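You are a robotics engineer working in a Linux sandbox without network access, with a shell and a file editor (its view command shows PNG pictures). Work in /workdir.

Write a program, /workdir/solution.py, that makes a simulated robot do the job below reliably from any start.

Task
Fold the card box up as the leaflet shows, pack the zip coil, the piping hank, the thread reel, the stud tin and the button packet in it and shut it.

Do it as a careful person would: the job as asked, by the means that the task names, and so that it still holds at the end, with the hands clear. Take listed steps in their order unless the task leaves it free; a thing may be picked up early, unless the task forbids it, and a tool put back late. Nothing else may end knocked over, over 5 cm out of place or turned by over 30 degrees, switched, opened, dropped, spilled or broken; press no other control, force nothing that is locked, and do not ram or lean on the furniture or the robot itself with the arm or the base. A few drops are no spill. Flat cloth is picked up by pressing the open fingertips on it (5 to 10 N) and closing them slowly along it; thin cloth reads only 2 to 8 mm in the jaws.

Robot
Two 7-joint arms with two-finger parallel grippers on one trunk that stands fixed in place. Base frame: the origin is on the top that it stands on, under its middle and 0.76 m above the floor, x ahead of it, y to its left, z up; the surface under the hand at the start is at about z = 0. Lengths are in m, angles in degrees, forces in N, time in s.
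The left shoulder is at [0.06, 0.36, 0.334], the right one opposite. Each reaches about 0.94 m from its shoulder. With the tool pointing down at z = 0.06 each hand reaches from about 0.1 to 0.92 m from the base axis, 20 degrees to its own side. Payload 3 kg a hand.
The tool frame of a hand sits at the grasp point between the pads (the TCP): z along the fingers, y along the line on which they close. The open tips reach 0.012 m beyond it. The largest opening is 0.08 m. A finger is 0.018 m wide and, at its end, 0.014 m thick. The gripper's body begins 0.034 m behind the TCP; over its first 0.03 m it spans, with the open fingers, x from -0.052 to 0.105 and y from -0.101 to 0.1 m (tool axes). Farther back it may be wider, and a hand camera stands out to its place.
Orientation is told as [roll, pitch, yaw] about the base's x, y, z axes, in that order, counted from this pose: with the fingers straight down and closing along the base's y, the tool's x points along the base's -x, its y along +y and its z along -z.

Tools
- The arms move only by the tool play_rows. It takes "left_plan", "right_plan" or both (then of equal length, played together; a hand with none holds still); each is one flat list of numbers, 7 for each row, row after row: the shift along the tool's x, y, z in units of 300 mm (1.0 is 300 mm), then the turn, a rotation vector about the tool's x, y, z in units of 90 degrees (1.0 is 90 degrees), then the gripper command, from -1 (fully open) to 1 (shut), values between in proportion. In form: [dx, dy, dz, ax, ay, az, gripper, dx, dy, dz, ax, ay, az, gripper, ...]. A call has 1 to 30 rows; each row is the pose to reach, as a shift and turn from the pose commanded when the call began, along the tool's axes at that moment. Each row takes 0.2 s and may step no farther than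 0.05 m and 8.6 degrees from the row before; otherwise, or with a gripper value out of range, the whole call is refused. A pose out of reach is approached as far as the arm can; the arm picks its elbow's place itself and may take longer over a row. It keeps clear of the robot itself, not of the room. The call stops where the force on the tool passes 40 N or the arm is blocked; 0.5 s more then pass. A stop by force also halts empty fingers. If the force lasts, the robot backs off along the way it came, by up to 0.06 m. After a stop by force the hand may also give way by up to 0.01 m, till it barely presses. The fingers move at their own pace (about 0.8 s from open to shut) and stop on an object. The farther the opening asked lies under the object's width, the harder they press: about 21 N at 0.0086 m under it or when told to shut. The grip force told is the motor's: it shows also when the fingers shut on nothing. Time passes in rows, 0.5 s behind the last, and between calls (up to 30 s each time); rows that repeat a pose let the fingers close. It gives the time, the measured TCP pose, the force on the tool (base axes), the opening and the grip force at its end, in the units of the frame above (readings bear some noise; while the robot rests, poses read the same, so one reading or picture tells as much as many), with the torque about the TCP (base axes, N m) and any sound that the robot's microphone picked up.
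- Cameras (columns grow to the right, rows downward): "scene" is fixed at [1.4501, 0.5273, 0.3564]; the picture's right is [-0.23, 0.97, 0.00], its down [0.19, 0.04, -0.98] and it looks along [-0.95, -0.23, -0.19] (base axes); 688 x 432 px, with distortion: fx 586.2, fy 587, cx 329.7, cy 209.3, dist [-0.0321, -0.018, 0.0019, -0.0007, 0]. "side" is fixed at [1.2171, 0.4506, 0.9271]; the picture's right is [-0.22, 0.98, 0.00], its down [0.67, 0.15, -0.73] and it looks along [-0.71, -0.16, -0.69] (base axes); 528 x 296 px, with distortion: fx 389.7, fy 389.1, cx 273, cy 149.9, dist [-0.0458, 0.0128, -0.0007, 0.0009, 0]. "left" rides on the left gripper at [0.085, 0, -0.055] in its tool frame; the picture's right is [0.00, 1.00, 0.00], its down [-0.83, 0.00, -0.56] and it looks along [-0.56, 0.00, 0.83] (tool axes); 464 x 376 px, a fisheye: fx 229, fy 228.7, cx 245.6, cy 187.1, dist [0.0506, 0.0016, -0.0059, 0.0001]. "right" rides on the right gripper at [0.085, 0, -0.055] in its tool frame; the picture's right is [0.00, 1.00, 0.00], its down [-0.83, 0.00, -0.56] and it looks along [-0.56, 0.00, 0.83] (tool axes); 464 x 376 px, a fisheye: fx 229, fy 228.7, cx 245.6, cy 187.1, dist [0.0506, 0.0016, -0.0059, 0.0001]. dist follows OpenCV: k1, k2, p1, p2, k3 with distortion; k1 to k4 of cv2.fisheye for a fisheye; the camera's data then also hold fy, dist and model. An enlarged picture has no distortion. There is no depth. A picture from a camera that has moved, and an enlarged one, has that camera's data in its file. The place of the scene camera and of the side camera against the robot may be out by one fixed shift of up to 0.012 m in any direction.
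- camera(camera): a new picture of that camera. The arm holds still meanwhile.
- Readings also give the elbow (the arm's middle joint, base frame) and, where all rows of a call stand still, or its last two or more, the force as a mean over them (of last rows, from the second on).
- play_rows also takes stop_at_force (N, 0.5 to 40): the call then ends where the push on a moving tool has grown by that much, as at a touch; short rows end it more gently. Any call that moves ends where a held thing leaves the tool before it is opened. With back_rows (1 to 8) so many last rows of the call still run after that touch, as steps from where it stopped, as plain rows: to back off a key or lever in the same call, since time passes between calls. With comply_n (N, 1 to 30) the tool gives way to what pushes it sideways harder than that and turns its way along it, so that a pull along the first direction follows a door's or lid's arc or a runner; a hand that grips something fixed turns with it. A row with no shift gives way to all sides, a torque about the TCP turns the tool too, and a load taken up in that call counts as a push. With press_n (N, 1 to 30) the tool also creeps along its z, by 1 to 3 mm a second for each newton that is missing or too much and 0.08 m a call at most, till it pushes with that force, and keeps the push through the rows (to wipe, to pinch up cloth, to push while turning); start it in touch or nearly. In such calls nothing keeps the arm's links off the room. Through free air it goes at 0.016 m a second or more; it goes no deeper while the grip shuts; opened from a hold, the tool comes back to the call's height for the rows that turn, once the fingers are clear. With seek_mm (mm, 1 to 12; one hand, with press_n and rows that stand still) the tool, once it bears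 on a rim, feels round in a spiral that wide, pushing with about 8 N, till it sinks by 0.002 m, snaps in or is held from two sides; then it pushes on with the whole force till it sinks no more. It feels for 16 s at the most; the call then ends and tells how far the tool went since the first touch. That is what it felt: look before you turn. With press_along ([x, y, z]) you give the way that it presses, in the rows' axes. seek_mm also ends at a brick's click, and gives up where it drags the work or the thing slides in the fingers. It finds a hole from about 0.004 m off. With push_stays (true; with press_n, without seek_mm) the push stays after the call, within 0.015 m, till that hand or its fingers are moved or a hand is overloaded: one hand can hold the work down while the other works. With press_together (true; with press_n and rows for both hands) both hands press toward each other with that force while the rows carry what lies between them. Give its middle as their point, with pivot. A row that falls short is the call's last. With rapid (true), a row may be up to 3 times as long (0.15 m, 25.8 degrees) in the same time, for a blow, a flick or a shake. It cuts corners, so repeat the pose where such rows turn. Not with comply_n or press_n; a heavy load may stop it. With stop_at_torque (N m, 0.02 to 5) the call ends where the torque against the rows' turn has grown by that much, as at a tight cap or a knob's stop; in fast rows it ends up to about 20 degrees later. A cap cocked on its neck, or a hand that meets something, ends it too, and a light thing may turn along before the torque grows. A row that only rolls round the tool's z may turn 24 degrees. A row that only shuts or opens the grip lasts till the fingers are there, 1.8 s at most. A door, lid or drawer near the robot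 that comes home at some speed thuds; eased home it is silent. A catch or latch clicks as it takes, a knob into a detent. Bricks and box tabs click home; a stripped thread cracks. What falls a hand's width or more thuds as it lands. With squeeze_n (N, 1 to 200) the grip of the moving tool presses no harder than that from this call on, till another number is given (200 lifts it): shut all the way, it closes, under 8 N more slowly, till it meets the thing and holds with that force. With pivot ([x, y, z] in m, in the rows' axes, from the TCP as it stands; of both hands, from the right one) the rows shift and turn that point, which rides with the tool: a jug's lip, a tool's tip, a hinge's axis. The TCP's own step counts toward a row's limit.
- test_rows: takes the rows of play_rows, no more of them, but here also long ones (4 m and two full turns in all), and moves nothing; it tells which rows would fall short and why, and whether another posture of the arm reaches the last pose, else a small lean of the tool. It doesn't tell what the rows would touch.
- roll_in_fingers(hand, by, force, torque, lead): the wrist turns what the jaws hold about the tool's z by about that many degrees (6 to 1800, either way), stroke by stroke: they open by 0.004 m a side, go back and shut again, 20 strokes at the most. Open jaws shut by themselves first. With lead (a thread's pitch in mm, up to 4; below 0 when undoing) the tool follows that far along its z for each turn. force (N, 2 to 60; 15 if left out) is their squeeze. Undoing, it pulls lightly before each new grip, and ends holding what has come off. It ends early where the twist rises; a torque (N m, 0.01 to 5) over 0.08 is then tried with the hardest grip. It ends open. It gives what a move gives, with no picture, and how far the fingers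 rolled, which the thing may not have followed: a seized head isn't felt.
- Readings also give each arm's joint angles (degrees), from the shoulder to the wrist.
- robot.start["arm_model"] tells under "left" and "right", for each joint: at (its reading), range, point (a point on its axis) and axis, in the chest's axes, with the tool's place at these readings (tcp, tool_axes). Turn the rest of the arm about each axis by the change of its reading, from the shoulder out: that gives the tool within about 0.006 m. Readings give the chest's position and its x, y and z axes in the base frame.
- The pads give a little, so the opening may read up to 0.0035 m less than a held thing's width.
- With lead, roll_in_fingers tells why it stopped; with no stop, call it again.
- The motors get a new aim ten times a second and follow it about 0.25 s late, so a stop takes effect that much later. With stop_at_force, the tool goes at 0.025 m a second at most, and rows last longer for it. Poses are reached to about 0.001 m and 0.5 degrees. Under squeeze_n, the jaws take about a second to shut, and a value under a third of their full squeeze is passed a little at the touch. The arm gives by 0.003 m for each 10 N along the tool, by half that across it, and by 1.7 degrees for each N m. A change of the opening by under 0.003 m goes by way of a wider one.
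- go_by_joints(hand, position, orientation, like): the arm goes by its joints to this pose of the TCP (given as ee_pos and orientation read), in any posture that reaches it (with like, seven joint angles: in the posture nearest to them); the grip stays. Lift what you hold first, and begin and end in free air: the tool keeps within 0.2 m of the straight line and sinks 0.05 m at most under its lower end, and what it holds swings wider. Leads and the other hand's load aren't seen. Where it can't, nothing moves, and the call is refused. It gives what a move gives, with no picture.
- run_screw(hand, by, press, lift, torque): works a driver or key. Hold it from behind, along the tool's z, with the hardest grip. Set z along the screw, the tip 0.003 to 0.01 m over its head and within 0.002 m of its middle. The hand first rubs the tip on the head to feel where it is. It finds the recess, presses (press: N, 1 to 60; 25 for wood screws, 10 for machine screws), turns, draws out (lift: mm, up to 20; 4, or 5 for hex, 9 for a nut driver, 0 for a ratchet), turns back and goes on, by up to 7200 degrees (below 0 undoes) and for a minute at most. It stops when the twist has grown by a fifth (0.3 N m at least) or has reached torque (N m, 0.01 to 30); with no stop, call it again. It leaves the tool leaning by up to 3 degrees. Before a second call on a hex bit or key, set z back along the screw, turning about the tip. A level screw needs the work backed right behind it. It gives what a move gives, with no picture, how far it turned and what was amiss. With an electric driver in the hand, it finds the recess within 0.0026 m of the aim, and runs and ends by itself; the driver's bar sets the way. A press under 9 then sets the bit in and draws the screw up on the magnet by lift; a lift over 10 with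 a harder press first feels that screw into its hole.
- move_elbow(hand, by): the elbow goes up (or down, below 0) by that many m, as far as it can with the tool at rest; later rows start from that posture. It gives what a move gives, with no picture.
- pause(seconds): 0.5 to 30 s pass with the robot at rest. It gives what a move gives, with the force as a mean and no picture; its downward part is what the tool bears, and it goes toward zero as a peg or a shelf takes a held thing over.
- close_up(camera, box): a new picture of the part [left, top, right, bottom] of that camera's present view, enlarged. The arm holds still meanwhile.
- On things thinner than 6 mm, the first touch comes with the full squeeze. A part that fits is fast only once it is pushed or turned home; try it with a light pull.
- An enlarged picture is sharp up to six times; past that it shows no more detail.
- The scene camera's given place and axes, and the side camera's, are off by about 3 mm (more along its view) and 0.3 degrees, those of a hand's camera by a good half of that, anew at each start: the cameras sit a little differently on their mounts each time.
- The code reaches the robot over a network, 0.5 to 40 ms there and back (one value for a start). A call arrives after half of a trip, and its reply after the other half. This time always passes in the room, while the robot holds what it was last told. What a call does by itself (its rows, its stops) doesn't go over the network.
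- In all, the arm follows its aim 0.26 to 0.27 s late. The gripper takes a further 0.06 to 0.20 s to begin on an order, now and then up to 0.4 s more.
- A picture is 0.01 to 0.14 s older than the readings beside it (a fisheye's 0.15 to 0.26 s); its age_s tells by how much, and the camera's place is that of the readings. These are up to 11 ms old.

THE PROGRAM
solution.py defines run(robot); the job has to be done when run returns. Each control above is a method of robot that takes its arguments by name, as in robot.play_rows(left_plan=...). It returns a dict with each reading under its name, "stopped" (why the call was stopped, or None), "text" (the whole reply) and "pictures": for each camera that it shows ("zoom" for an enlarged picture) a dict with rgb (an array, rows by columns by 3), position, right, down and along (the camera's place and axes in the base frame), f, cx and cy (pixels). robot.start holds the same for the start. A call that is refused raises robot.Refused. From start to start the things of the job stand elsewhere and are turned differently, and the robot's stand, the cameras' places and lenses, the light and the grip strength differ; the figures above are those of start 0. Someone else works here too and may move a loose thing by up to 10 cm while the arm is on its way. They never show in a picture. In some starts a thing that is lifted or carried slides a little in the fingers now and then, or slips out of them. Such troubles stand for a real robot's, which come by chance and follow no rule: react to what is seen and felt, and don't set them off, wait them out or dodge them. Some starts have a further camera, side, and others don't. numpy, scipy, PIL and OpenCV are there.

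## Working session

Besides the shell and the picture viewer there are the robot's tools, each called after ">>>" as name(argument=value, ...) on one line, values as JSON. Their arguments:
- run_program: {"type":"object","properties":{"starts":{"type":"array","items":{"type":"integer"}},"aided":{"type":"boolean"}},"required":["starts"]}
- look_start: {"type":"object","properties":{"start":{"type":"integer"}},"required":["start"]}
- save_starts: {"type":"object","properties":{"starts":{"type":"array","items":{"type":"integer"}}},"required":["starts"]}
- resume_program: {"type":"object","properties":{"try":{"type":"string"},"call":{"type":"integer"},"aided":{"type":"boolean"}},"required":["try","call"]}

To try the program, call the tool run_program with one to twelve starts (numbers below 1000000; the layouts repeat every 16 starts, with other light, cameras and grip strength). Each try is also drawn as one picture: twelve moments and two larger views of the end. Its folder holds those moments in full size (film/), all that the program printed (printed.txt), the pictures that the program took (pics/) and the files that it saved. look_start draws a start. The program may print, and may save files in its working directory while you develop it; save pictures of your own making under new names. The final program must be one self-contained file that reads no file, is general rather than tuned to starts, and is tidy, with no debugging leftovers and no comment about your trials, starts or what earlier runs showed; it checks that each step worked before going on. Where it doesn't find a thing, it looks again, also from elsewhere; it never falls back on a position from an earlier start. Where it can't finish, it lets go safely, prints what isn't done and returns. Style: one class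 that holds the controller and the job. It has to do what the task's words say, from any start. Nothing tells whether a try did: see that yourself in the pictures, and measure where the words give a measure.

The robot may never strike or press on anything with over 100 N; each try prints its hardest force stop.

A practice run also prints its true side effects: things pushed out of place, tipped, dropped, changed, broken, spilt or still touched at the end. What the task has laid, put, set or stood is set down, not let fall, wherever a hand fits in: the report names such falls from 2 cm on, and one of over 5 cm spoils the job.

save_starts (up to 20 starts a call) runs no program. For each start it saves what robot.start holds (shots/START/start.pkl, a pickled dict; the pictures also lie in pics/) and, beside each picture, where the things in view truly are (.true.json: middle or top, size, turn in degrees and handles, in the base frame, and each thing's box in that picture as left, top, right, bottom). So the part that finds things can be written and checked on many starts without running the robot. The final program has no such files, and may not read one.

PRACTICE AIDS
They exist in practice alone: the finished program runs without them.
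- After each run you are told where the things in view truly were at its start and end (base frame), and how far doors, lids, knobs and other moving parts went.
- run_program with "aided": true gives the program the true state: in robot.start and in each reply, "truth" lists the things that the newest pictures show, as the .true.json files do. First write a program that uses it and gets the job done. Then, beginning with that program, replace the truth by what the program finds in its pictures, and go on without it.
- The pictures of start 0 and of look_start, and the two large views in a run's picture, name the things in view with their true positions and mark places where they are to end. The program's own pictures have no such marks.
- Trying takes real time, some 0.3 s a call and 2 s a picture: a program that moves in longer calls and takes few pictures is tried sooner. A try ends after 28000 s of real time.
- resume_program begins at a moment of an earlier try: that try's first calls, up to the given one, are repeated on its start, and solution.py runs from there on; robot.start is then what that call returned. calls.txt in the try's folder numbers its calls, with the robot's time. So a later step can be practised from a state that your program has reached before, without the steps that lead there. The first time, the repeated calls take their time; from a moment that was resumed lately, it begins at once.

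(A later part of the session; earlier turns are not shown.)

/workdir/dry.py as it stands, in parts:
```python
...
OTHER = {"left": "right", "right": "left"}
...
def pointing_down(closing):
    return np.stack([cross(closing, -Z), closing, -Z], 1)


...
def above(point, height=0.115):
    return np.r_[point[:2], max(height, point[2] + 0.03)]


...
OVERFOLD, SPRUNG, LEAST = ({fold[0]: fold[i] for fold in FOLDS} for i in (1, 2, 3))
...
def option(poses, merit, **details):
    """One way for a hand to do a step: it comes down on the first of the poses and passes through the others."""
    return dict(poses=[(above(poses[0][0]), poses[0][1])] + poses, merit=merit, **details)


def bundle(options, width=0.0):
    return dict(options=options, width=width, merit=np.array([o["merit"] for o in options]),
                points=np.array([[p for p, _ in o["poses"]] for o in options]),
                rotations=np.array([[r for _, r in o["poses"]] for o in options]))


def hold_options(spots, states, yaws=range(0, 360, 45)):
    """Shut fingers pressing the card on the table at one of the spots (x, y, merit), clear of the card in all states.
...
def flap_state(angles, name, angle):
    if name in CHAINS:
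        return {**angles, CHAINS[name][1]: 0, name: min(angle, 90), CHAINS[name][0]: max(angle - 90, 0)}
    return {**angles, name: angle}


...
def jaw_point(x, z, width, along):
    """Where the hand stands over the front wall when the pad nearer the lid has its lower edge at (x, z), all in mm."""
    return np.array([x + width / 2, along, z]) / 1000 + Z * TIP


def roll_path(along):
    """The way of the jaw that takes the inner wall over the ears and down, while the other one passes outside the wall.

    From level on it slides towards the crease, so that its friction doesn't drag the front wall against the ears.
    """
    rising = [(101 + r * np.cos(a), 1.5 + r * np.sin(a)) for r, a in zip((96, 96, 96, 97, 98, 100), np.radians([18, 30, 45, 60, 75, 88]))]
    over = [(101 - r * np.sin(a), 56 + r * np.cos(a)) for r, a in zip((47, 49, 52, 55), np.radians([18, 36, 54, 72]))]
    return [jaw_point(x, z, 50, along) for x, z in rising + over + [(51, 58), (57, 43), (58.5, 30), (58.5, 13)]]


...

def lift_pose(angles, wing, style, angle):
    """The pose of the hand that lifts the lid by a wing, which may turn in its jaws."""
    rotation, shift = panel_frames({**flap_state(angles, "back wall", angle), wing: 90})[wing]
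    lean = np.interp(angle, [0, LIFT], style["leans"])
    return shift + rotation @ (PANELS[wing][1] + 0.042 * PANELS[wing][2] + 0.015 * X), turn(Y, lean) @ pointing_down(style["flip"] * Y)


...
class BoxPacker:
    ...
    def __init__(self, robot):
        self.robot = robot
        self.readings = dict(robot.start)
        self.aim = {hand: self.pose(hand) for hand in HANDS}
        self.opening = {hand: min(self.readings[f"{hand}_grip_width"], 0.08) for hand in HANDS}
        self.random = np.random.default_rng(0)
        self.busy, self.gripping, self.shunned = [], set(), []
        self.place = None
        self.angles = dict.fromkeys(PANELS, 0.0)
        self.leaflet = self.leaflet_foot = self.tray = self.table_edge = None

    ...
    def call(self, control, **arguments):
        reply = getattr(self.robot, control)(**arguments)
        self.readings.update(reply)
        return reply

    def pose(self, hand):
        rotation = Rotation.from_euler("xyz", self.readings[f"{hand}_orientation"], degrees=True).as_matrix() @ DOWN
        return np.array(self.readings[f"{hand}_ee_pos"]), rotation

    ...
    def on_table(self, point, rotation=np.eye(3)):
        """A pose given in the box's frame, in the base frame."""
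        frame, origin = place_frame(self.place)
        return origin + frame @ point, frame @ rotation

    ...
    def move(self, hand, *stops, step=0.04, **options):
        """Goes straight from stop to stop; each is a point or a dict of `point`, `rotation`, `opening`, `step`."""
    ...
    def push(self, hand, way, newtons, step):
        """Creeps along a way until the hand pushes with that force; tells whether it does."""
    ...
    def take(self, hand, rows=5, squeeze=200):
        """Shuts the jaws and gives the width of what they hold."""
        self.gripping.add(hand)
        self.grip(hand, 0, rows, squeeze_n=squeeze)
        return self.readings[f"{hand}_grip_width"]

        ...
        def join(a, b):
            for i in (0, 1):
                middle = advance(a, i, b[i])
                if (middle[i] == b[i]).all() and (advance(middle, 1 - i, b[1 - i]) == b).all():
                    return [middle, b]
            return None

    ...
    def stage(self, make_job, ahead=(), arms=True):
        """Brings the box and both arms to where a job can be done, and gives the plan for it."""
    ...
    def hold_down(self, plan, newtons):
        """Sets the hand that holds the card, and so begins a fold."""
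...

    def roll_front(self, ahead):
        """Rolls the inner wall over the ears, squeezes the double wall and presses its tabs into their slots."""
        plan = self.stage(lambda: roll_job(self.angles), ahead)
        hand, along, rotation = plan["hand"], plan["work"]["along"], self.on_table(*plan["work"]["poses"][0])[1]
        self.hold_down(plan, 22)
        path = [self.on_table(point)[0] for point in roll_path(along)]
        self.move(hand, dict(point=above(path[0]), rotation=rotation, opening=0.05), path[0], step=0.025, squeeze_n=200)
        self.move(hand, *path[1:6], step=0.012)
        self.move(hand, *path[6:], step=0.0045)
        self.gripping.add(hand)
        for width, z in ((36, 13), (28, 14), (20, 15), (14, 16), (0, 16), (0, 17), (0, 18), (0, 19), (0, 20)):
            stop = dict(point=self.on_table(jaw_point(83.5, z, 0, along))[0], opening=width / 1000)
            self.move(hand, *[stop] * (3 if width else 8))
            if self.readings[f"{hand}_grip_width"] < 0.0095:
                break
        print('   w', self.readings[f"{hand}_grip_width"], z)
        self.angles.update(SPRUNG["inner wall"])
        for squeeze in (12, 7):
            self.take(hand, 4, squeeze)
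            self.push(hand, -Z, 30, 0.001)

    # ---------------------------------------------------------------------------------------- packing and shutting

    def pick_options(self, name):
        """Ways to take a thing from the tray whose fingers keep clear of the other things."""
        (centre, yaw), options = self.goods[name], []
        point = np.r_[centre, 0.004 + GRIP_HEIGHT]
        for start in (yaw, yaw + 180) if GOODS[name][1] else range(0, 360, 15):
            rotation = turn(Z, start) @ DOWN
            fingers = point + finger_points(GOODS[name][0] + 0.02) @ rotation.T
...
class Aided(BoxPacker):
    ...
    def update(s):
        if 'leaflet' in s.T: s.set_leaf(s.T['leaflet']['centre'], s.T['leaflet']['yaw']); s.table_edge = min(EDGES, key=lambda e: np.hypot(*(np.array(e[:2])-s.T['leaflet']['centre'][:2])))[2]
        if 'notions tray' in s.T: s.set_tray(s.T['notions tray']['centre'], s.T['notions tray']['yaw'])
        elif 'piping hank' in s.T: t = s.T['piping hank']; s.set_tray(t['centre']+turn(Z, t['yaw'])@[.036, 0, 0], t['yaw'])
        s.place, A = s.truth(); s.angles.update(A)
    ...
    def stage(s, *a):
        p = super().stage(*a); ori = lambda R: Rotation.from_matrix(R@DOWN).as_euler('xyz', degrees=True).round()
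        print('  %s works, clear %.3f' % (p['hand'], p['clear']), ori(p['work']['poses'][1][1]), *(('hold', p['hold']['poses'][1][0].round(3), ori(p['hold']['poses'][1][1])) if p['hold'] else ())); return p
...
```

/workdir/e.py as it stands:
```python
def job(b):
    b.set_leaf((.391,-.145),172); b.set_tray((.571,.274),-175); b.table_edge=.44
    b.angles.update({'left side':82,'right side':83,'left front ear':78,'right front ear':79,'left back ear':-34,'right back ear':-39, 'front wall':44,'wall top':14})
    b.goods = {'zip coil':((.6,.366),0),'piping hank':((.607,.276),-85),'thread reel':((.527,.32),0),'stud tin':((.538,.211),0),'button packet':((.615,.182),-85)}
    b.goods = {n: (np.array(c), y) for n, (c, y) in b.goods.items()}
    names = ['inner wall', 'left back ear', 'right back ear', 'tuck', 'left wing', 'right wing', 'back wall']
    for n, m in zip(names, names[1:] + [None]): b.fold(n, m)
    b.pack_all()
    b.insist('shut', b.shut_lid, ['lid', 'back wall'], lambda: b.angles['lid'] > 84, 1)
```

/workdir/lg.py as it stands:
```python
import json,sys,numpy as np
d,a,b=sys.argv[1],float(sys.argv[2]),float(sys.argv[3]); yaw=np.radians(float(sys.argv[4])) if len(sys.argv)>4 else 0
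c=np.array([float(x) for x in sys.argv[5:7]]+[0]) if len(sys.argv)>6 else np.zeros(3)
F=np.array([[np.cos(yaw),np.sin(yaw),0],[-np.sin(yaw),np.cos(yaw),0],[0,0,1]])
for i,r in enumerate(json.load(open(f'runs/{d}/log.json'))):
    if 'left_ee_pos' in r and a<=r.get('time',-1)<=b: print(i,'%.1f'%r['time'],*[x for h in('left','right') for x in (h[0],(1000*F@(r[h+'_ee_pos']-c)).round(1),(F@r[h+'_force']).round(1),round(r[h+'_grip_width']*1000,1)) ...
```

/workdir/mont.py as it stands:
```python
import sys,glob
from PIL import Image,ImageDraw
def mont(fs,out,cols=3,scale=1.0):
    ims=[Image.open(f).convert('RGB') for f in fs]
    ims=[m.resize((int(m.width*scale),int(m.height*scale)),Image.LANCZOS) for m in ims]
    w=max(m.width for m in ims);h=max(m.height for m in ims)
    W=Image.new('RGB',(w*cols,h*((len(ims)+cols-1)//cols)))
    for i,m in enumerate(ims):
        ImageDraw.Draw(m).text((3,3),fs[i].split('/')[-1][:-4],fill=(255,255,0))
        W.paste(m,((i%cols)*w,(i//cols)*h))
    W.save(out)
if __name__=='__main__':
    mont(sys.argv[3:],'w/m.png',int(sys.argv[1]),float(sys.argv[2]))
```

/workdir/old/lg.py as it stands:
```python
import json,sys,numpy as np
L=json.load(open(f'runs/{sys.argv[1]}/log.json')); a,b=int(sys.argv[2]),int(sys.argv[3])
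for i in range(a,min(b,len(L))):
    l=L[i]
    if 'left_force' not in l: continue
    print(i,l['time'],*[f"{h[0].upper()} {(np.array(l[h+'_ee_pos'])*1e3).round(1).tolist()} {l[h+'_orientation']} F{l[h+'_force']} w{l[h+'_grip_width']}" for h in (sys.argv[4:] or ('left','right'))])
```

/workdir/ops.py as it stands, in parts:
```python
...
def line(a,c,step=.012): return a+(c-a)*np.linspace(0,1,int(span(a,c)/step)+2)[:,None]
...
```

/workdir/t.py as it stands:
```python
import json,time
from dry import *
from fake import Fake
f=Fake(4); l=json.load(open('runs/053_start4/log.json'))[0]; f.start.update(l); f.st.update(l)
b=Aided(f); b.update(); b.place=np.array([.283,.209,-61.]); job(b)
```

>>> resume_program(try="runs/047_start4", call=115, aided=true)

```text
start 4: the program crashed; ended at 402 s after 96 calls; force stops 1, the hardest at 40 N; side effects: none; picture: runs/058_start4/film.png
truly, at the start (base frame, m): card box middle [0.279, 0.179, 0.002], turned 112.0 degrees; zip coil middle [0.6, 0.366, 0.017], turned -175.0 degrees; card box inside top [0.278, 0.178, 0.003], turned 112.0 degrees; piping hank middle [0.607, 0.276, 0.016], turned -175.0 degrees; thread reel middle [0.527, 0.32, 0.018], turned -175.0 degrees; stud tin middle [0.538, 0.211, 0.015], turned -175.0 degrees; button packet middle [0.615, 0.182, 0.016], turned -175.0 degrees; card box right front ear middle [0.335, 0.34, 0.002], turned to -0.0 degrees (shut 90.0, open 0.0); card box inner wall middle [0.439, 0.245, 0.002], turned to -0.0 degrees (shut 90.0, open 0.0); card box wall top middle [0.412, 0.233, 0.002], turned to -0.0 degrees (shut 90.0, open 0.0); card box front wall middle [0.384, 0.222, 0.002], turned to -0.0 degrees (shut 90.0, open 0.0); card box right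 side middle [0.231, 0.297, 0.002], turned to 0.0 degrees (shut 90.0, open 0.0); leaflet middle [0.391, -0.145, 0.133], turned 172.0 degrees; card box left front ear middle [0.432, 0.103, 0.002], turned to -0.0 degrees (shut 90.0, open 0.0); notions tray middle [0.571, 0.274, 0.006], turned -175.0 degrees; iron heat dial middle [0.92, -0.035, 0.087], turned to 0.0 degrees (shut 0.0, open 270.0)
truly, at the end (base frame, m): card box middle [0.289, 0.201, 0.002], turned 29.0 degrees; zip coil middle [0.6, 0.366, 0.017], turned -175.0 degrees; card box inside top [0.288, 0.203, 0.003], turned 29.0 degrees; piping hank middle [0.607, 0.276, 0.016], turned -175.0 degrees; thread reel middle [0.527, 0.32, 0.018], turned -175.0 degrees; stud tin middle [0.538, 0.211, 0.015], turned -175.0 degrees; button packet middle [0.615, 0.182, 0.016], turned -175.0 degrees; card box right front ear middle [0.395, 0.168, 0.032], turned to 95.4 degrees (shut 90.0, open 0.0); card box inner wall middle [0.341, 0.106, 0.009], turned to 57.1 degrees (shut 90.0, open 0.0); card box front wall middle [0.344, 0.102, 0.005], turned to 7.4 degrees (shut 90.0, open 0.0); card box wall top middle [0.355, 0.081, 0.011], turned to 124.8 degrees (shut 90.0, open 0.0); card box right back ear middle [0.346, 0.354, 0.026], turned to -38.4 degrees (shut 90.0, open 0.0); card box left front ear middle [0.261, 0.094, 0.032], turned to 95.4 degrees (shut 90.0, open 0.0); card box lid middle [0.182, 0.395, 0.002], turned to 0.5 degrees (shut 90.0, open 0.0); card box right lid wing middle [0.284, 0.455, 0.002], turned to 0.5 degrees (shut 90.0, open 0.0); card box back wall middle [0.234, 0.301, 0.002], turned to -0.7 degrees (shut 90.0, open 0.0)
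truly, parts that move: card box right front ear turns from 90 (shut) to 0 (open) degrees: -0 at the start, -0 to 98.4 on the way, 95.4 at the end; card box inner wall turns from 90 (shut) to 0 (open) degrees: -0 at the start, -0 to 68.6 on the way, 57.1 at the end; card box wall top turns from 90 (shut) to 0 (open) degrees: -0 at the start, -0 to 127.4 on the way, 124.8 at the end; card box front wall turns from 90 (shut) to 0 (open) degrees: -0 at the start, -0 to 88.9 on the way, 7.4 at the end; card box right side turns from 90 (shut) to 0 (open) degrees: 0 at the start, 0 to 87.4 on the way, 87.4 at the end; card box left front ear turns from 90 (shut) to 0 (open) degrees: -0 at the start, -0 to 98.3 on the way, 95.4 at the end; iron heat dial turns from 0 (shut) to 270 (open) degrees: 0 at the start, 0 to 0 on the way, 0 at the end; card box right back ear turns from 90 (shut) to 0 (open) degrees: -38.7 at the start, -41.7 to -38.4 on the way, -38.4 at the end
   at [  0.283   0.209 -61.   ]
FW:44 WT:14 IW:1 LFE:78 RS:83 RFE:79 RBE:-39
fold the inner wall
  right works, clear 0.011 [ 0.  0. 90.] hold [-0.17   0.06   0.018] [ 0. 35. 45.]
STOP stopped in row 2 (left hand): the force on the tool passed its limit at 40 
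   t=268 cpu=1 FW:50 WT:52 IW:35 LS:82 LFE:87 LBE:-34 RS:87 RFE:85 RBE:-39 [  0.287   0.202 -61.   ]
fold the inner wall
  right works, clear 0.012 [ 0.  0. 90.] hold [-0.17   0.06   0.018] [ 0. 35. 45.]
   w 0.0 16
   t=314 cpu=1 FW:8 WT:125 IW:57 LS:82 LFE:96 LBE:-34 RS:87 RFE:96 RBE:-39 [  0.288   0.202 -61.   ]
fold the inner wall
  right works, clear 0.012 [ 0.  0. 90.] hold [-0.17   0.06   0.018] [ 0. 35. 45.]
   w 0.0 16
   t=358 cpu=2 FW:8 WT:124 IW:57 LS:82 LFE:95 LBE:-34 RS:87 RFE:95 RBE:-39 [  0.289   0.201 -61.   ]
fold the inner wall
  right works, clear 0.012 [ 0.  0. 90.] hold [-0.17   0.06   0.018] [ 0. 35. 45.]
   w 0.0001 16
   t=402 cpu=3 FW:7 WT:125 IW:57 LS:82 LFE:95 LBE:-34 RS:87 RFE:95 RBE:-38 [  0.289   0.201 -61.   ]
Traceback (most recent call last):
  File "solution.py", line 1342, in run
    try: b.locate_box(); print(b.state()); job(b)
                                           ~~~^^^
  File "solution.py", line 1350, in job
    for n, m in zip(names, names[1:] + [None]): b.fold(n, m)
                                                ~~~~~~^^^^^^
  File "solution.py", line 1293, in fold
    self.insist(f"fold the {name}", lambda: work(ahead), list(SPRUNG[name]), lambda: self.angles[name] > LEAST[name])
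    ~~~~~~~~~~~^^^^^^^^^^^^^^^^^^^^^^^^^^^^^^^^^^^^^^^^^^^^^^^^^^^^^^^^^^^^^^^^^^^^^^^^^^^^^^^^^^^^^^^^^^^^^^^^^^^^^^
  File "solution.py", line 1287, in insist
    raise RuntimeError(f"it didn't manage to {task}")
RuntimeError: it didn't manage to fold the inner wall
```

```bash
cd /workdir; python3 lg.py 058_start4 230 270 -61 0.283 0.209; sed -n '116,135p' runs/058_start4/calls.txt | cut -c1-150; python3 lg.py 053_start4 230 275 -61 0.283 0.209
```

```text
0 235.7 l [188.8  54.6 119. ] [-0.1 -0.3 -0.5] 0.0 r [-76.   58.6 115.5] [-0.7 -0.1 -0.3] 0.2
2 238.2 l [207.6 136.8 572.1] [-0.1 -1.4 -0.9] 0.0 r [-76.7  58.5 116.2] [-0.3  0.4  0.2] 0.2
3 239.4 l [208.2 137.1 571.3] [-1.   0.8  0.8] 0.0 r [  9.9 135.9 270.2] [0.4 0.6 0.4] 0.2
4 241.2 l [207.9 137.  571.3] [0.8 0.7 0.6] 0.0 r [217.4  19.5 115. ] [-0.3  0.4 -0.7] 0.2
5 244.0 l [-170.3   59.4  115. ] [-0.6  0.4 -0.5] 0.0 r [217.3  19.6 115. ] [-0.3  0.1 -0.7] 0.2
6 246.7 l [-170.4   59.6   17.9] [ 0.3 -1.5 13.3] 0.0 r [217.4  19.7 115. ] [ 0.3  0.4 -0.1] 0.2
7 248.0 l [-170.3   59.7   17.7] [-1.5 -4.9 22.7] 0.0 r [217.3  19.6 115.1] [-0.1 -0.8  0.4] 0.2
8 250.1 l [-170.3   59.7   17.7] [-1.5 -3.9 22.5] 0.0 r [216.7  19.7  43.6] [ 4.5 -1.7  2.5] 49.0
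9 253.3 l [-170.4   59.7   17.7] [-0.9 -3.9 22.6] 0.0 r [130.8  19.6 115. ] [ 1.   1.  -0.3] 49.3
10 259.8 l [-170.4   59.8   17.7] [-1.6 -3.6 22.7] 0.0 r [81.9 20.3 36.9] [-3.3  0.2  4.2] 50.0
11 260.7 l [-170.4   59.8   17.7] [-1.7 -4.3 23. ] 0.0 r [81.4 20.2 27.9] [-2.3  0.5  3.7] 49.9
12 262.0 l [-170.4   59.8   17.7] [-1.6 -2.4 22.8] 0.0 r [81.1 19.8 26.4] [-4.  -0.3  0.5] 36.4
13 263.2 l [-169.9   59.9   17.7] [-0.6 -3.9 23.4] 0.0 r [80.3 20.3 26.7] [-6.7  0.5 -0.5] 29.7
14 264.0 l [-168.4   61.3   18.3] [-0.7 -0.5 -0.9] 1.7 r [78.5 19.9 28.4] [0.2 0.7 0. ] 23.1
15 265.3 l [-168.3   61.1   18.2] [ 0.9 -0.9  0.9] 0.1 r [78.1 20.  28.9] [-2.3  0.5  1.3] 32.7
16 267.2 l [-168.5   61.1   18.2] [-1.  -0.3  1. ] 0.1 r [ 78.1  19.  115. ] [0.5 0.2 0.7] 31.8
17 268.5 l [-168.1   60.7  114.4] [-0.6 -0.1  0.1] 0.1 r [ 78.2  18.9 114.9] [0. 0. 0.] 31.8
116 235.7 s camera
117 238.2 s go_by_joints
118 239.4 s go_by_joints
119 241.2 s go_by_joints
120 244.0 s go_by_joints
121 246.7 s play_rows
122 248.0 s play_rows
123 250.1 s play_rows
124 253.3 s play_rows
125 259.8 s play_rows
126 260.7 s play_rows
127 262.0 s play_rows
128 263.2 s play_rows
129 264.0 s play_rows
130 265.3 s play_rows
131 267.2 s play_rows
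132 268.5 s play_rows
133 268.5 s camera
134 270.8 s go_by_joints
135 271.7 s go_by_joints
0 235.7 l [188.8  54.6 119. ] [-0.1 -0.3 -0.5] 0.0 r [-76.   58.6 115.5] [-0.7 -0.1 -0.3] 0.2
4 239.0 l [-12.7 288.7 536.1] [-0.1 -1.4 -0.8] 0.0 r [-76.2  58.6 116. ] [ 0.  -0.1  0.1] 0.2
5 240.5 l [-12.5 288.7 536.1] [ 0.1  0.3 -0.1] 0.0 r [138.2  96.3 180.8] [ 0.5 -0.1 -0.4] 0.2
6 241.6 l [-12.5 288.7 536. ] [0.6 0.2 0.2] 0.0 r [216.9  20.3 115. ] [-0.2 -0.1 -0.1] 0.2
7 244.2 l [-170.6   59.7  114.9] [ 0.3 -0.2 -0.1] 0.0 r [216.9  19.8 114.7] [-0.5 -0.1 -0.2] 0.2
8 246.9 l [-170.8   60.    18. ] [-0.7 -2.8 12.3] 0.0 r [217.   19.8 114.8] [0.9 0.4 0.3] 0.2
9 248.4 l [-170.7   60.1   17.8] [-4.4 -1.4 22.3] 0.0 r [217.   19.8 114.8] [ 0.4 -0.2 -0.1] 0.2
10 250.4 l [-170.7   60.1   17.8] [-4.  -2.9 22.5] 0.0 r [216.9  20.6  43.7] [2.  0.1 3.2] 49.2
11 253.5 l [-170.7   60.1   17.8] [-3.6 -2.9 22.2] 0.0 r [130.1  19.4 114.9] [ 1.1 -0.4  0.6] 49.3
12 260.0 l [-170.5   60.1   17.8] [-4.3 -3.1 22.2] 0.0 r [81.5 20.  36.2] [-2.2 -0.3  4.8] 49.8
13 260.9 l [-170.5   60.1   17.8] [-4.3 -3.4 21.6] 0.0 r [82.4 20.4 27.4] [-2.6  1.   3.6] 49.8
14 262.3 l [-170.5   60.2   17.8] [-4.2 -3.  21.8] 0.0 r [81.3 19.3 25.9] [-3.9 -0.1  1. ] 36.4
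15 263.4 l [-169.6   60.3   17.7] [-1.  -3.2 21.1] 0.0 r [80.  19.6 26.9] [-5.6  1.9 -2.2] 29.3
16 265.2 l [-168.4   60.8   17.8] [ 3.  -3.3 21.3] 0.0 r [79.6 19.9 28.6] [-6.8  0.6 -0.1] 21.5
17 266.4 l [-168.4   60.9   17.8] [ 3.3 -3.3 20.9] 0.0 r [81.2 20.6 29.6] [-2.7 -0.4  1. ] 17.7
18 268.5 l [-168.9   60.9   17.8] [ 1.2 -2.3 21. ] 0.0 r [85.  20.3 27.8] [ 3.7 -0.5  0.6] 8.9
19 269.8 l [-168.9   60.9   17.8] [-0.9 -2.1 20.6] 0.0 r [85.  20.2 27.8] [ 4.2 -0.4  0.5] 9.1
20 271.1 l [-168.9   60.9   17.8] [ 1.  -1.7 20.4] 0.0 r [85.3 20.3 27.2] [ 6.3 -2.8  5.7] 9.1
21 272.5 l [-168.8   60.9   17.7] [ 0.3 -2.5 21.3] 0.0 r [85.2 20.3 27. ] [ 7.2 -3.9 11.9] 9.4
22 273.8 l [-168.9   60.9   17.7] [-0.1 -1.8 21.1] 0.0 r [84.9 21.2 24. ] [ 8.1 -4.  16.1] 9.5
```

```bash
cd /workdir; export OMP_NUM_THREADS=1 OPENBLAS_NUM_THREADS=1; python3 - <<'E'
p='src/2_card.py'; s=open(p).read()
a=s.index('def roll_path'); b=s.index('def lift_pose')
s=s[:a]+'''def roll_path(angles, along):
    """The opening and the way of the jaw that takes the inner wall over the ears and down; the other one passes outside.

    From level on it slides towards the crease, so that its friction doesn't drag the front wall against the ears.
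    """
    over = {0: (86.5, 100.7), 19: (72, 95.6), 40: (59, 86.6), 64: (48.7, 73), 84: (51, 58), 111: (57, 43), 131: (58.5, 30), 146: (58.5, 13)}
    wall, bend = angles["front wall"], min(angles["wall top"] + 0.88 * angles["inner wall"], 105)
    if bend < 35:
        opening, bend = 50, -1
        rising = [(101 + r * np.cos(a), 1.5 + r * np.sin(a)) for r, a in zip((96, 96, 96, 97, 98, 100), np.radians([18, 30, 45, 60, 75, 88]))]
    else:
        opening, bends, bend = 70, np.radians([bend - 20, bend + 4, bend + 8, bend + 12]), bend + 17
        rising = [(86.5 + 53 * np.cos(a) + 40 * np.cos(a + b), 1.5 + 53 * np.sin(a) + 40 * np.sin(a + b))
                  for a, b in zip(np.radians(np.linspace(wall, 90, 4)), bends)]
    return opening / 1000, [jaw_point(x, z, opening, along) for x, z in rising + [point for b, point in over.items() if b > bend]]


def roll_job(angles):
    options = []
    for flip, along in itertools.product((1, -1), (-20, 0, 20)):
        path = roll_path(angles, along)[1]
        options.append(option([(path[i * (len(path) - 1) // 3], pointing_down(flip * X)) for i in range(4)], -abs(along) * 0.0001, along=along))
    state = flap_state(angles, "front wall", 180)
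    spots = [(x, y, 0.05 * x - 0.1 * abs(y)) for x in (-0.17, -0.115, -0.065) for y in (-0.06, 0, 0.06)]
    return dict(pairs=[(bundle(options, 0.05), hold_options(spots, [state]))], states=[state])


'''+s[b:]
open(p,'w').write(s)
p='src/6_job.py'; s=open(p).read()
a=s.index('    def roll_front'); b=s.index('    # ---------------------------------------------------------------------------------------- packing')
s=s[:a]+'''    def roll_front(self, ahead):
        """Rolls the inner wall over the ears, squeezes the double wall and presses its tabs into their slots."""
        plan = self.stage(lambda: roll_job(self.angles), ahead)
        hand, along, rotation = plan["hand"], plan["work"]["along"], self.on_table(*plan["work"]["poses"][0])[1]
        self.hold_down(plan, 18)
        opening, path = roll_path(self.angles, along)
        path = [self.on_table(point)[0] for point in path]
        self.move(hand, dict(point=above(path[0]), rotation=rotation, opening=opening), path[0], step=0.025, squeeze_n=200)
        self.move(hand, *[dict(point=point, step=0.012 if 0 < i < len(path) - 8 else 0.0045) for i, point in enumerate(path)][1:])
        self.angles.update(SPRUNG["inner wall"])
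        self.move(OTHER[hand], self.pose(OTHER[hand])[0] + Z * 0.006, step=0.004)
        self.gripping.add(hand)
        self.heard = ""
        for _ in range(3):
            for width, z in ((36, 13), (28, 14), (20, 15), (14, 16), (0, 16), (0, 17), (0, 18), (0, 19), (0, 20)):
                stop = dict(point=self.on_table(jaw_point(83.5, z, 0, along))[0], opening=width / 1000)
                self.move(hand, *[stop] * (3 if width else 8), squeeze_n=200)
                if self.readings[f"{hand}_grip_width"] < 0.0095:
                    break
            print('   w', self.readings[f"{hand}_grip_width"], z)
            for squeeze in (12, 7):
                self.take(hand, 4, squeeze)
                self.push(hand, -Z, 30, 0.001)
                if "click" in self.heard:
                    return

'''+s[b:]
open(p,'w').write(s)
p='src/4_motion.py'; s=open(p).read()
s=s.replace('''        self.readings.update(reply)
''','''        self.readings.update(reply)
        self.heard += "".join(line for line in reply["text"].splitlines() if line.startswith("heard"))
''').replace("self.busy, self.gripping, self.shunned = [], set(), []","self.busy, self.gripping, self.shunned, self.heard = [], set(), [], \"\"")
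open(p,'w').write(s)
E
cat src/[1-8]*.py aid.py e.py > dry.py; timeout 12 python3 -u t.py | head; ./mk.sh e.py; grep -h -i "heard" runs/053_start4/printed.txt
```

```text
fold the inner wall
  right works, clear 0.011 [ 0.  0. 90.] hold [-0.17   0.06   0.018] [ 0. 35. 45.]
   w 0.003 16
   w 0.003 16
   w 0.003 16
   t=293 cpu=1 [  0.283   0.209 -61.   ]
fold the left back ear
  slide [  0.283   0.209 -61.   ] -> [  0.36   0.1  -78.  ] room 0.023 cpu=5
   at [  0.36   0.1  -78.  ]
  right works, clear 0.015 [  -4.    3. -146.] hold [-0.22   0.07   0.018] [  0.  35. 120.]
!! heard: click, clickTraceback (most recent call last):
  File "/workdir/t.py", line 5, in <module>
    b=Aided(f); b.update(); b.place=np.array([.283,.209,-61.]); job(b)
                                                                ~~~^^^
  File "/workdir/dry.py", line 1365, in job
    for n, m in zip(names, names[1:] + [None]): b.fold(n, m)
                                                ~~~~~~^^^^^^
  File "/workdir/dry.py", line 1308, in fold
    self.insist(f"fold the {name}", lambda: work(ahead), list(SPRUNG[name]), lambda: self.angles[name] > LEAST[name])
    ~~~~~~~~~~~^^^^^^^^^^^^^^^^^^^^^^^^^^^^^^^^^^^^^^^^^^^^^^^^^^^^^^^^^^^^^^^^^^^^^^^^^^^^^^^^^^^^^^^^^^^^^^^^^^^^^^
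  File "/workdir/dry.py", line 1298, in insist
    work()
    ~~~~^^
  File "/workdir/dry.py", line 1308, in <lambda>
    self.insist(f"fold the {name}", lambda: work(ahead), list(SPRUNG[name]), lambda: self.angles[name] > LEAST[name])
                                            ~~~~^^^^^^^
  File "/workdir/dry.py", line 1195, in fold_ear
    self.crimp_ear(hand, name, style)
    ~~~~~~~~~~~~~~^^^^^^^^^^^^^^^^^^^
  File "/workdir/dry.py", line 1203, in crimp_ear
    print('   crimp', self.take(hand, 4, 12))
    ~~~~~^^^^^^^^^^^^^^^^^^^^^^^^^^^^^^^^^^^^
BrokenPipeError: [Errno 32] Broken pipe
```

>>> resume_program(try="runs/047_start4", call=115, aided=true)

```text
start 4: the program crashed; ended at 696 s after 274 calls; force stops 0; side effects: none; picture: runs/059_start4/film.png
truly, at the start (base frame, m): card box middle [0.279, 0.179, 0.002], turned 112.0 degrees; zip coil middle [0.6, 0.366, 0.017], turned -175.0 degrees; card box inside top [0.278, 0.178, 0.003], turned 112.0 degrees; piping hank middle [0.607, 0.276, 0.016], turned -175.0 degrees; thread reel middle [0.527, 0.32, 0.018], turned -175.0 degrees; stud tin middle [0.538, 0.211, 0.015], turned -175.0 degrees; button packet middle [0.615, 0.182, 0.016], turned -175.0 degrees; card box right front ear middle [0.335, 0.34, 0.002], turned to -0.0 degrees (shut 90.0, open 0.0); card box inner wall middle [0.439, 0.245, 0.002], turned to -0.0 degrees (shut 90.0, open 0.0); card box wall top middle [0.412, 0.233, 0.002], turned to -0.0 degrees (shut 90.0, open 0.0); card box front wall middle [0.384, 0.222, 0.002], turned to -0.0 degrees (shut 90.0, open 0.0); card box right side middle [0.231, 0.297, 0.002], turned to 0.0 degrees (shut 90.0, open 0.0); leaflet middle [0.391, -0.145,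 0.133], turned 172.0 degrees; card box left front ear middle [0.432, 0.103, 0.002], turned to -0.0 degrees (shut 90.0, open 0.0); notions tray middle [0.571, 0.274, 0.006], turned -175.0 degrees; iron heat dial middle [0.92, -0.035, 0.087], turned to 0.0 degrees (shut 0.0, open 270.0)
truly, at the end (base frame, m): card box middle [0.339, 0.355, 0.002], turned 166.0 degrees; zip coil middle [0.6, 0.366, 0.017], turned -175.0 degrees; card box inside top [0.338, 0.353, 0.003], turned 166.0 degrees; piping hank middle [0.607, 0.276, 0.016], turned -175.0 degrees; thread reel middle [0.527, 0.32, 0.018], turned -175.0 degrees; stud tin middle [0.538, 0.211, 0.015], turned -175.0 degrees; button packet middle [0.615, 0.182, 0.016], turned -175.0 degrees; card box inner wall middle [0.377, 0.505, 0.027], turned to 54.0 degrees (shut 90.0, open 0.0); card box right front ear middle [0.29, 0.46, 0.029], turned to 75.6 degrees (shut 90.0, open 0.0); card box front wall middle [0.367, 0.464, 0.002], turned to -1.3 degrees (shut 90.0, open 0.0); card box left front ear middle [0.432, 0.424, 0.029], turned to 75.7 degrees (shut 90.0, open 0.0); card box back wall middle [0.31, 0.245, 0.002], turned to 0.1 degrees (shut 90.0, open 0.0); card box wall top middle [0.374, 0.493, 0.002], turned to 16.6 degrees (shut 90.0, open 0.0); card box lid middle [0.284, 0.14, 0.002], turned to 0.0 degrees (shut 90.0, open 0.0); card box left back ear middle [0.426, 0.221, 0.028], turned to -34.1 degrees (shut 90.0, open 0.0); card box right back ear middle [0.199, 0.278, 0.028], turned to -30.0 degrees (shut 90.0, open 0.0)
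truly, parts that move: card box right front ear turns from 90 (shut) to 0 (open) degrees: -0 at the start, -0 to 105.1 on the way, 75.6 at the end; card box inner wall turns from 90 (shut) to 0 (open) degrees: -0 at the start, -0 to 107.1 on the way, 54 at the end; card box wall top turns from 90 (shut) to 0 (open) degrees: -0 at the start, -0 to 97.1 on the way, 16.6 at the end; card box front wall turns from 90 (shut) to 0 (open) degrees: -0 at the start, -21.1 to 92 on the way, -1.3 at the end; card box right side turns from 90 (shut) to 0 (open) degrees: 0 at the start, 0 to 90 on the way, 89.2 at the end; card box left front ear turns from 90 (shut) to 0 (open) degrees: -0 at the start, -0 to 103.3 on the way, 75.7 at the end; iron heat dial turns from 0 (shut) to 270 (open) degrees: 0 at the start, 0 to 0 on the way, 0 at the end; card box right back ear turns from 90 (shut) to 0 (open) degrees: -38.7 at the start, -43.5 to -29.7 on the way, -30 at the end
ld [-0.17   0.06   0.018] [ 0. 35. 45.]
   w 0.0432 20
   w 0.0418 20
STOP stopped in row 3 (right hand): the held thing left the tool; the commanded 
STOP stopped in row 4 (right hand): the held thing left the tool; the commanded 
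   t=327 cpu=1 FW:50 WT:51 IW:46 BW:2 lid:2 LS:82 LFE:82 LBE:-34 RS:80 RFE:79 RBE:-39 [  0.273   0.208 -61.   ]
fold the inner wall
  slide [  0.273   0.208 -61.   ] -> [  0.375   0.13  -72.   ] room -0.087 cpu=8
   at [  0.249   0.102 -26.   ]
  slide [  0.249   0.102 -26.   ] -> [ 0.24   0.145 18.   ] room -0.009 cpu=12
   at [ 0.239  0.15  18.   ]
  left works, clear 0.015 [  0.   0. -90.] hold [-0.112  0.003  0.018] [   0.   20. -135.]
   w 0.0308 20
   w 0.0305 20
   w 0.03 20
   t=479 cpu=13 FW:40 WT:30 IW:52 LS:88 LFE:84 LBE:-34 RS:88 RFE:84 RBE:-36 [ 0.212  0.14  18.   ]
fold the inner wall
  slide [ 0.212  0.14  18.   ] -> [ 0.345  0.37  78.   ] room 0.007 cpu=16
   at [ 0.346  0.371 78.   ]
  left works, clear 0.018 [  0.   0. -90.] hold [-0.17  -0.     0.015] [ 0.  0. 45.]
   w 0.0028 16
   w 0.0027 16
   w 0.0025 16
   t=594 cpu=17 WT:18 IW:63 LS:89 LFE:76 LBE:-34 RS:88 RFE:76 RBE:-30 [ 0.333  0.311 78.   ]
fold the inner wall
  slide [ 0.333  0.311 78.   ] -> [ 0.345  0.37  78.   ] room -0.010 cpu=20
   at [ 0.346  0.372 78.   ]
  left works, clear 0.018 [  0.   0. -90.] hold [-0.17   0.     0.015] [0. 0. 0.]
   w 0.0001 16
   w 0.0002 16
   w 0.0 16
   t=696 cpu=21 FW:-1 WT:17 IW:54 LS:90 LFE:76 LBE:-34 RS:89 RW:1 RFE:76 RBE:-30 [ 0.339  0.355 76.   ]
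Traceback (most recent call last):
  File "solution.py", line 1357, in run
    try: b.locate_box(); print(b.state()); job(b)
                                           ~~~^^^
  File "solution.py", line 1365, in job
    for n, m in zip(names, names[1:] + [None]): b.fold(n, m)
                                                ~~~~~~^^^^^^
  File "solution.py", line 1308, in fold
    self.insist(f"fold the {name}", lambda: work(ahead), list(SPRUNG[name]), lambda: self.angles[name] > LEAST[name])
    ~~~~~~~~~~~^^^^^^^^^^^^^^^^^^^^^^^^^^^^^^^^^^^^^^^^^^^^^^^^^^^^^^^^^^^^^^^^^^^^^^^^^^^^^^^^^^^^^^^^^^^^^^^^^^^^^^
  File "solution.py", line 1302, in insist
    raise RuntimeError(f"it didn't manage to {task}")
RuntimeError: it didn't manage to fold the inner wall
```

```bash
cd /workdir; python3 lg.py 059_start4 250 330 -61 0.283 0.209 | cut -c1-130
```

```text
8 250.6 l [-170.6   60.2   17.7] [-2.7 -1.1 21.7] 0.0 r [217.4  20.  115.3] [-0.8 -0.1  0.3] 0.2
9 252.3 l [-170.6   60.2   17.7] [-1.8 -1.8 22.2] 0.0 r [217.1  20.   43.5] [2.3 0.4 1.9] 49.3
10 258.8 l [-170.6   60.2   17.7] [-3.  -1.3 21.8] 0.0 r [75.4 20.7 86. ] [ 3.8 -1.   1.6] 49.3
11 262.3 l [-170.6   60.2   17.7] [-2.2 -2.  22.2] 0.0 r [81.3 20.4 28.1] [-2.6 -0.4  5.4] 50.0
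12 263.4 l [-171.    59.7   23. ] [-1.   0.3  0.7] 0.0 r [83.1 19.9 26.1] [-1.4  0.3  0.8] 50.0
13 265.0 l [-171.3   59.8   23.3] [-0.9 -0.2  1.3] 0.0 r [83.6 19.8 24.5] [ 2.7 -0.2  0.8] 43.6
14 266.1 l [-170.9   59.9   23.4] [ 0.1 -0.2  2.5] 0.0 r [83.9 19.7 25.9] [-1.1 -0.1 -1.1] 43.6
15 267.2 l [-170.7   59.9   23.5] [ 0.9 -0.3  3.3] 0.0 r [84.  19.7 26.8] [-0.9 -0.3 -2.4] 43.6
16 268.4 l [-171.1   60.    23.5] [-0.4 -0.3  2.5] 0.0 r [83.3 20.6 27.9] [ 1.4  0.  -2. ] 43.6
17 270.5 l [-171.2   60.    23.5] [-1.9  0.1  2.2] 0.0 r [83.2 20.5 27.9] [ 0.8  0.1 -1.7] 43.6
18 272.6 l [-171.3   59.8   23.4] [-1.4  0.3  2. ] 0.0 r [83.  20.3 28.1] [ 2.1 -0.3 -2.3] 43.6
19 275.3 l [-171.1   59.7   23.5] [-2.  -0.8  3.3] 0.0 r [83.6 20.1 29.4] [ 2.   0.5 -3.4] 43.2
20 277.4 l [-171.1   59.6   23.5] [-1.1 -0.9  3.4] 0.0 r [83.6 20.  29.5] [ 2.2 -0.3 -2. ] 43.2
21 279.5 l [-171.2   59.6   23.5] [-1.3  0.   3.9] 0.0 r [83.3 19.8 30.3] [ 1.8  0.7 -3. ] 43.2
22 280.8 l [-171.    59.6   23.5] [ 1.1 -0.5  0.2] 0.0 r [83.2 20.2 31.7] [-0.5  1.6 -1.8] 44.1
23 282.1 l [-171.    59.7   23.4] [ 0.6  0.5 -0.6] 0.0 r [83.6 19.6 28. ] [-0.3 -0.7 -0.8] 44.2
24 283.5 l [-171.1   59.6   23.4] [-0.8  1.2 -0.5] 0.0 r [83.3 19.8 24.8] [-0.6 -0.5 -0.8] 43.8
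25 284.8 l [-171.1   59.6   23.4] [ 0.1 -0.6  0.7] 0.0 r [83.2 20.7 23.7] [ 0.8 -1.5  3.9] 43.5
26 286.1 l [-171.1   59.6   23.4] [ 0.2 -0.   1. ] 0.0 r [83.  20.9 23.5] [ 1.9 -3.4 13.8] 43.5
27 287.4 l [-171.1   59.6   23.5] [-0.4  0.6 -1.1] 0.0 r [82.9 21.3 23.3] [ 3.6 -3.7 17.8] 43.5
28 288.8 l [-171.1   59.6   23.5] [-0.5  1.  -0.2] 0.0 r [82.7 21.6 22.8] [ 3.9 -4.8 25.6] 43.6
29 290.1 l [-171.1   59.6   23.5] [-0.3  0.1  0.6] 0.0 r [82.1 22.3 22.7] [ 1.5 -4.9 24.2] 43.9
30 291.0 l [-171.1   59.6   23.5] [-0.8  0.1 -0.5] 0.0 r [81.9 22.5 22.5] [ 3.3 -7.5 30.4] 44.0
31 292.1 l [-170.6   59.4   24.3] [ 0.9 -1.5  4.9] 0.0 r [84.1 19.3 23.8] [-0.3  0.6 -4.3] 41.1
32 293.3 l [-170.7   59.6   24.4] [ 1.2 -0.5  4. ] 0.0 r [83.8 20.  25.2] [-1.8  0.9 -3.1] 41.2
33 294.4 l [-170.4   59.6   24.4] [ 1.9 -1.6  5.3] 0.0 r [84.2 19.7 25.7] [-3.1  0.6 -4.6] 41.2
34 295.5 l [-170.6   59.6   24.4] [ 1.5 -1.5  4. ] 0.0 r [83.8 19.8 26.6] [-0.2  1.8 -4.5] 41.4
35 297.6 l [-170.7   59.5   24.3] [ 0.3 -1.3  5. ] 0.0 r [83.7 19.8 26.7] [ 0.3  1.1 -3.6] 41.4
36 299.8 l [-170.4   59.6   24.3] [ 0.8 -1.2  4.8] 0.0 r [84.1 19.5 27.5] [-2.1  1.4 -4.1] 41.4
37 301.9 l [-170.7   59.5   24.3] [ 0.2 -1.3  4.8] 0.0 r [83.4 19.5 29. ] [ 0.2  2.2 -3.5] 41.5
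38 304.0 l [-170.4   59.6   24.3] [ 2.  -1.5  5.4] 0.0 r [83.7 19.7 29.9] [-2.4  2.5 -4.7] 41.5
39 306.1 l [-170.7   59.5   24.3] [ 1.  -1.3  5.1] 0.0 r [83.4 19.3 31.6] [-0.9  2.3 -4.3] 41.8
40 307.5 l [-170.8   59.5   23.5] [ 0.6 -0.9  1.4] 0.0 r [82.9 19.9 32.5] [-0.9  1.1 -1.8] 43.3
41 308.8 l [-170.9   59.6   23.3] [ 0.7 -0.4 -0.9] 0.0 r [83.5 19.8 28.2] [ 0.3 -0.6 -0.4] 43.1
42 310.1 l [-171.    59.6   23.3] [-0.1  1.3  0.2] 0.0 r [83.  19.7 25.5] [-0.4 -0.1 -1.2] 43.2
43 311.4 l [-171.    59.6   23.3] [-0.3 -0.2 -0.1] 0.0 r [83.4 20.8 23.4] [-0.1 -0.8  3.1] 42.8
44 312.8 l [-171.1   59.6   23.3] [ 0.1  0.4 -0.1] 0.0 r [83.3 21.4 23.2] [ 0.7 -4.5 10.8] 42.7
45 314.1 l [-171.    59.6   23.4] [ 0.3 -0.2 -1. ] 0.0 r [83.2 21.7 23.1] [ 2.9 -5.4 21.4] 42.7
46 315.2 l [-171.    59.6   23.4] [ 0.2  0.1 -0.1] 0.0 r [82.9 22.2 22.9] [ 3.5 -6.7 26. ] 42.7
47 316.5 l [-171.    59.6   23.4] [-0.2 -0.5  0.4] 0.0 r [82.3 22.4 22.9] [ 2.  -5.2 24.7] 43.4
48 317.5 l [-171.    59.6   23.4] [-1.  -0.5  0.1] 0.0 r [82.2 22.7 22.8] [ 1.5 -3.9 23.8] 43.4
49 318.6 l [-171.    59.6   23.5] [-0.2  0.8  0.6] 0.0 r [82.2 22.8 22.5] [ 1.6 -1.8 29.4] 43.4
50 320.2 l [-171.    59.6   23.2] [-0.1 -0.3  0.3] 0.0 r [83.6 19.3 24.9] [-0.3  0.7  0.1] 36.7
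51 321.2 l [-171.1   59.6   23.3] [0.7 0.3 0.2] 0.0 r [83.4 19.1 25.5] [ 0.3 -0.2  0.7] 30.9
52 322.9 l [-171.    59.6   23.3] [ 0.2 -0.1 -0.2] 0.0 r [83.7 19.4 25. ] [1.  0.1 1.1] 40.5
53 324.8 l [-171.    59.6   23.5] [-0.2 -0.7  1.2] 0.0 r [ 83.9  18.1 113.6] [-0.3  0.4 -0.4] 40.6
54 326.2 l [-172.8   58.6  100. ] [-0.5  0.2 -0.7] 0.0 r [ 83.6  17.9 112.8] [-0.   0.4  0.2] 40.0
55 327.2 l [-172.    59.3  130.2] [-0.3 -0.9  0.5] 0.0 r [ 83.8  18.4 112.7] [0.9 0.4 0.6] 40.0
```

```bash
cd /workdir; ls runs/059_start4/film; python3 mont.py 2 1 runs/059_start4/film/04* runs/059_start4/film/05*; cat old/e_roll_ok.py | head -60
```

```text
00_236s.png
01_249s.png
02_277s.png
03_326s.png
04_346s.png
05_365s.png
06_427s.png
07_475s.png
08_509s.png
09_594s.png
10_644s.png
11_696s.png
def roll(b):
    plan = b.stage(lambda: roll_job(b.angles))
    hand, along, rotation = plan["hand"], plan["work"]["along"], b.on_table(*plan["work"]["poses"][0])[1]
    b.hold_down(plan, 22)
    def P(x, z, w): return dict(point=b.on_table(np.array([x + w / 2, along * 1000, z]) / 1000 + Z * TIP)[0], opening=w / 1000)
    def pk(tag):
        b.look(hand); F = place_frame(b.place)[0].T; p = F @ (b.pose(hand)[0] - place_frame(b.place)[1]); A = {**b.angles, **b.truth()[1]}
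        print(tag, 'F', (F@b.force(hand)).round(1), 'w %.1f' % (1000*b.readings[hand+'_grip_width']), 'u %.1f tipz %.1f' % (p[0]*1000, (p[2]-TIP)*1000), 'A %.0f B %.0f C %.0f' % (A['front wall'], A['wall top'], A['inner wall']), 'E %.0f %.0f' % (A['left front ear'], A['right front ear']), 'du %.1f' % (1000*(F[0, :2]@(b.truth()[0][:2]-b.place[:2]))))
    rising = [P(101 + r * np.cos(a), 1.5 + r * np.sin(a), 48) for r, a in zip((96, 96, 96, 97, 98, 100), np.radians([18, 30, 45, 60, 75, 88]))]
    over = [P(101 - d * np.sin(a), 56 + d * np.cos(a), 48) for d, a in zip((47, 49, 52, 55), np.radians([18, 36, 54, 72]))]
    b.move(hand, dict(rising[0], point=above(rising[0]["point"]), rotation=rotation), rising[0], step=0.025, squeeze_n=200)
    b.move(hand, *rising[1:], step=0.012)
    b.move(hand, *over, step=0.005)
    b.move(hand, P(51, 58, 48), P(57, 43, 48), step=0.004)
    b.move(hand, P(58.5, 30, 50), P(58.5, 13, 50), step=0.004); pk('low')
    for w, z in ((36, 13), (28, 14), (20, 15), (14, 16), (0, 16)):
        b.move(hand, P(83.5 - w / 2, z, w), P(83.5 - w / 2, z, w), P(83.5 - w / 2, z, w), step=0.002); pk('w%d' % w)
    for k in range(4):
        if b.readings[hand+'_grip_width'] < .0093: break
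        b.move(hand, P(83.5, 17+k, 0), step=.001); b.grip(hand, 0, 8); pk('lift')
    b.grip(hand, 0, 4, squeeze_n=12); pk('soft')
    for n in (20, 34):
        b.push(hand, -Z, n, 0.001); pk('press%d' % n)
    b.grip(hand, 0, 4, squeeze_n=7); pk('softer')
    b.push(hand, -Z, 34, 0.001); pk('press')
    b.grip(hand, 0.03, 3, squeeze_n=200); pk('open')
    b.push(hand, -Z, 34, 0.001); pk('press')
    b.rise(hand); b.rise(OTHER[hand]); b.measure(['inner wall'], ['scene', hand])
def job(b):
    b.look('right', 'left'); b.update(); print(b.state())
    for n in SIDES + ('left front ear', 'right front ear'): b.angles[n] = b.angles[n] if b.angles[n] > 20 else 82
    roll(b)
```

```bash
cd /workdir; python3 - <<'E'
from PIL import Image
a=Image.open('runs/059_start4/film/02_277s.png'); b=Image.open('runs/059_start4/film/03_326s.png'); print(a.size)
m=Image.new('RGB',(1400,700)); 
for i,x in enumerate((a,b)): m.paste(x.crop((230,80,480,330)).resize((700,700),Image.LANCZOS),(700*i,0))
m.save('w/m.png')
E
```

```text
(640, 400)
```

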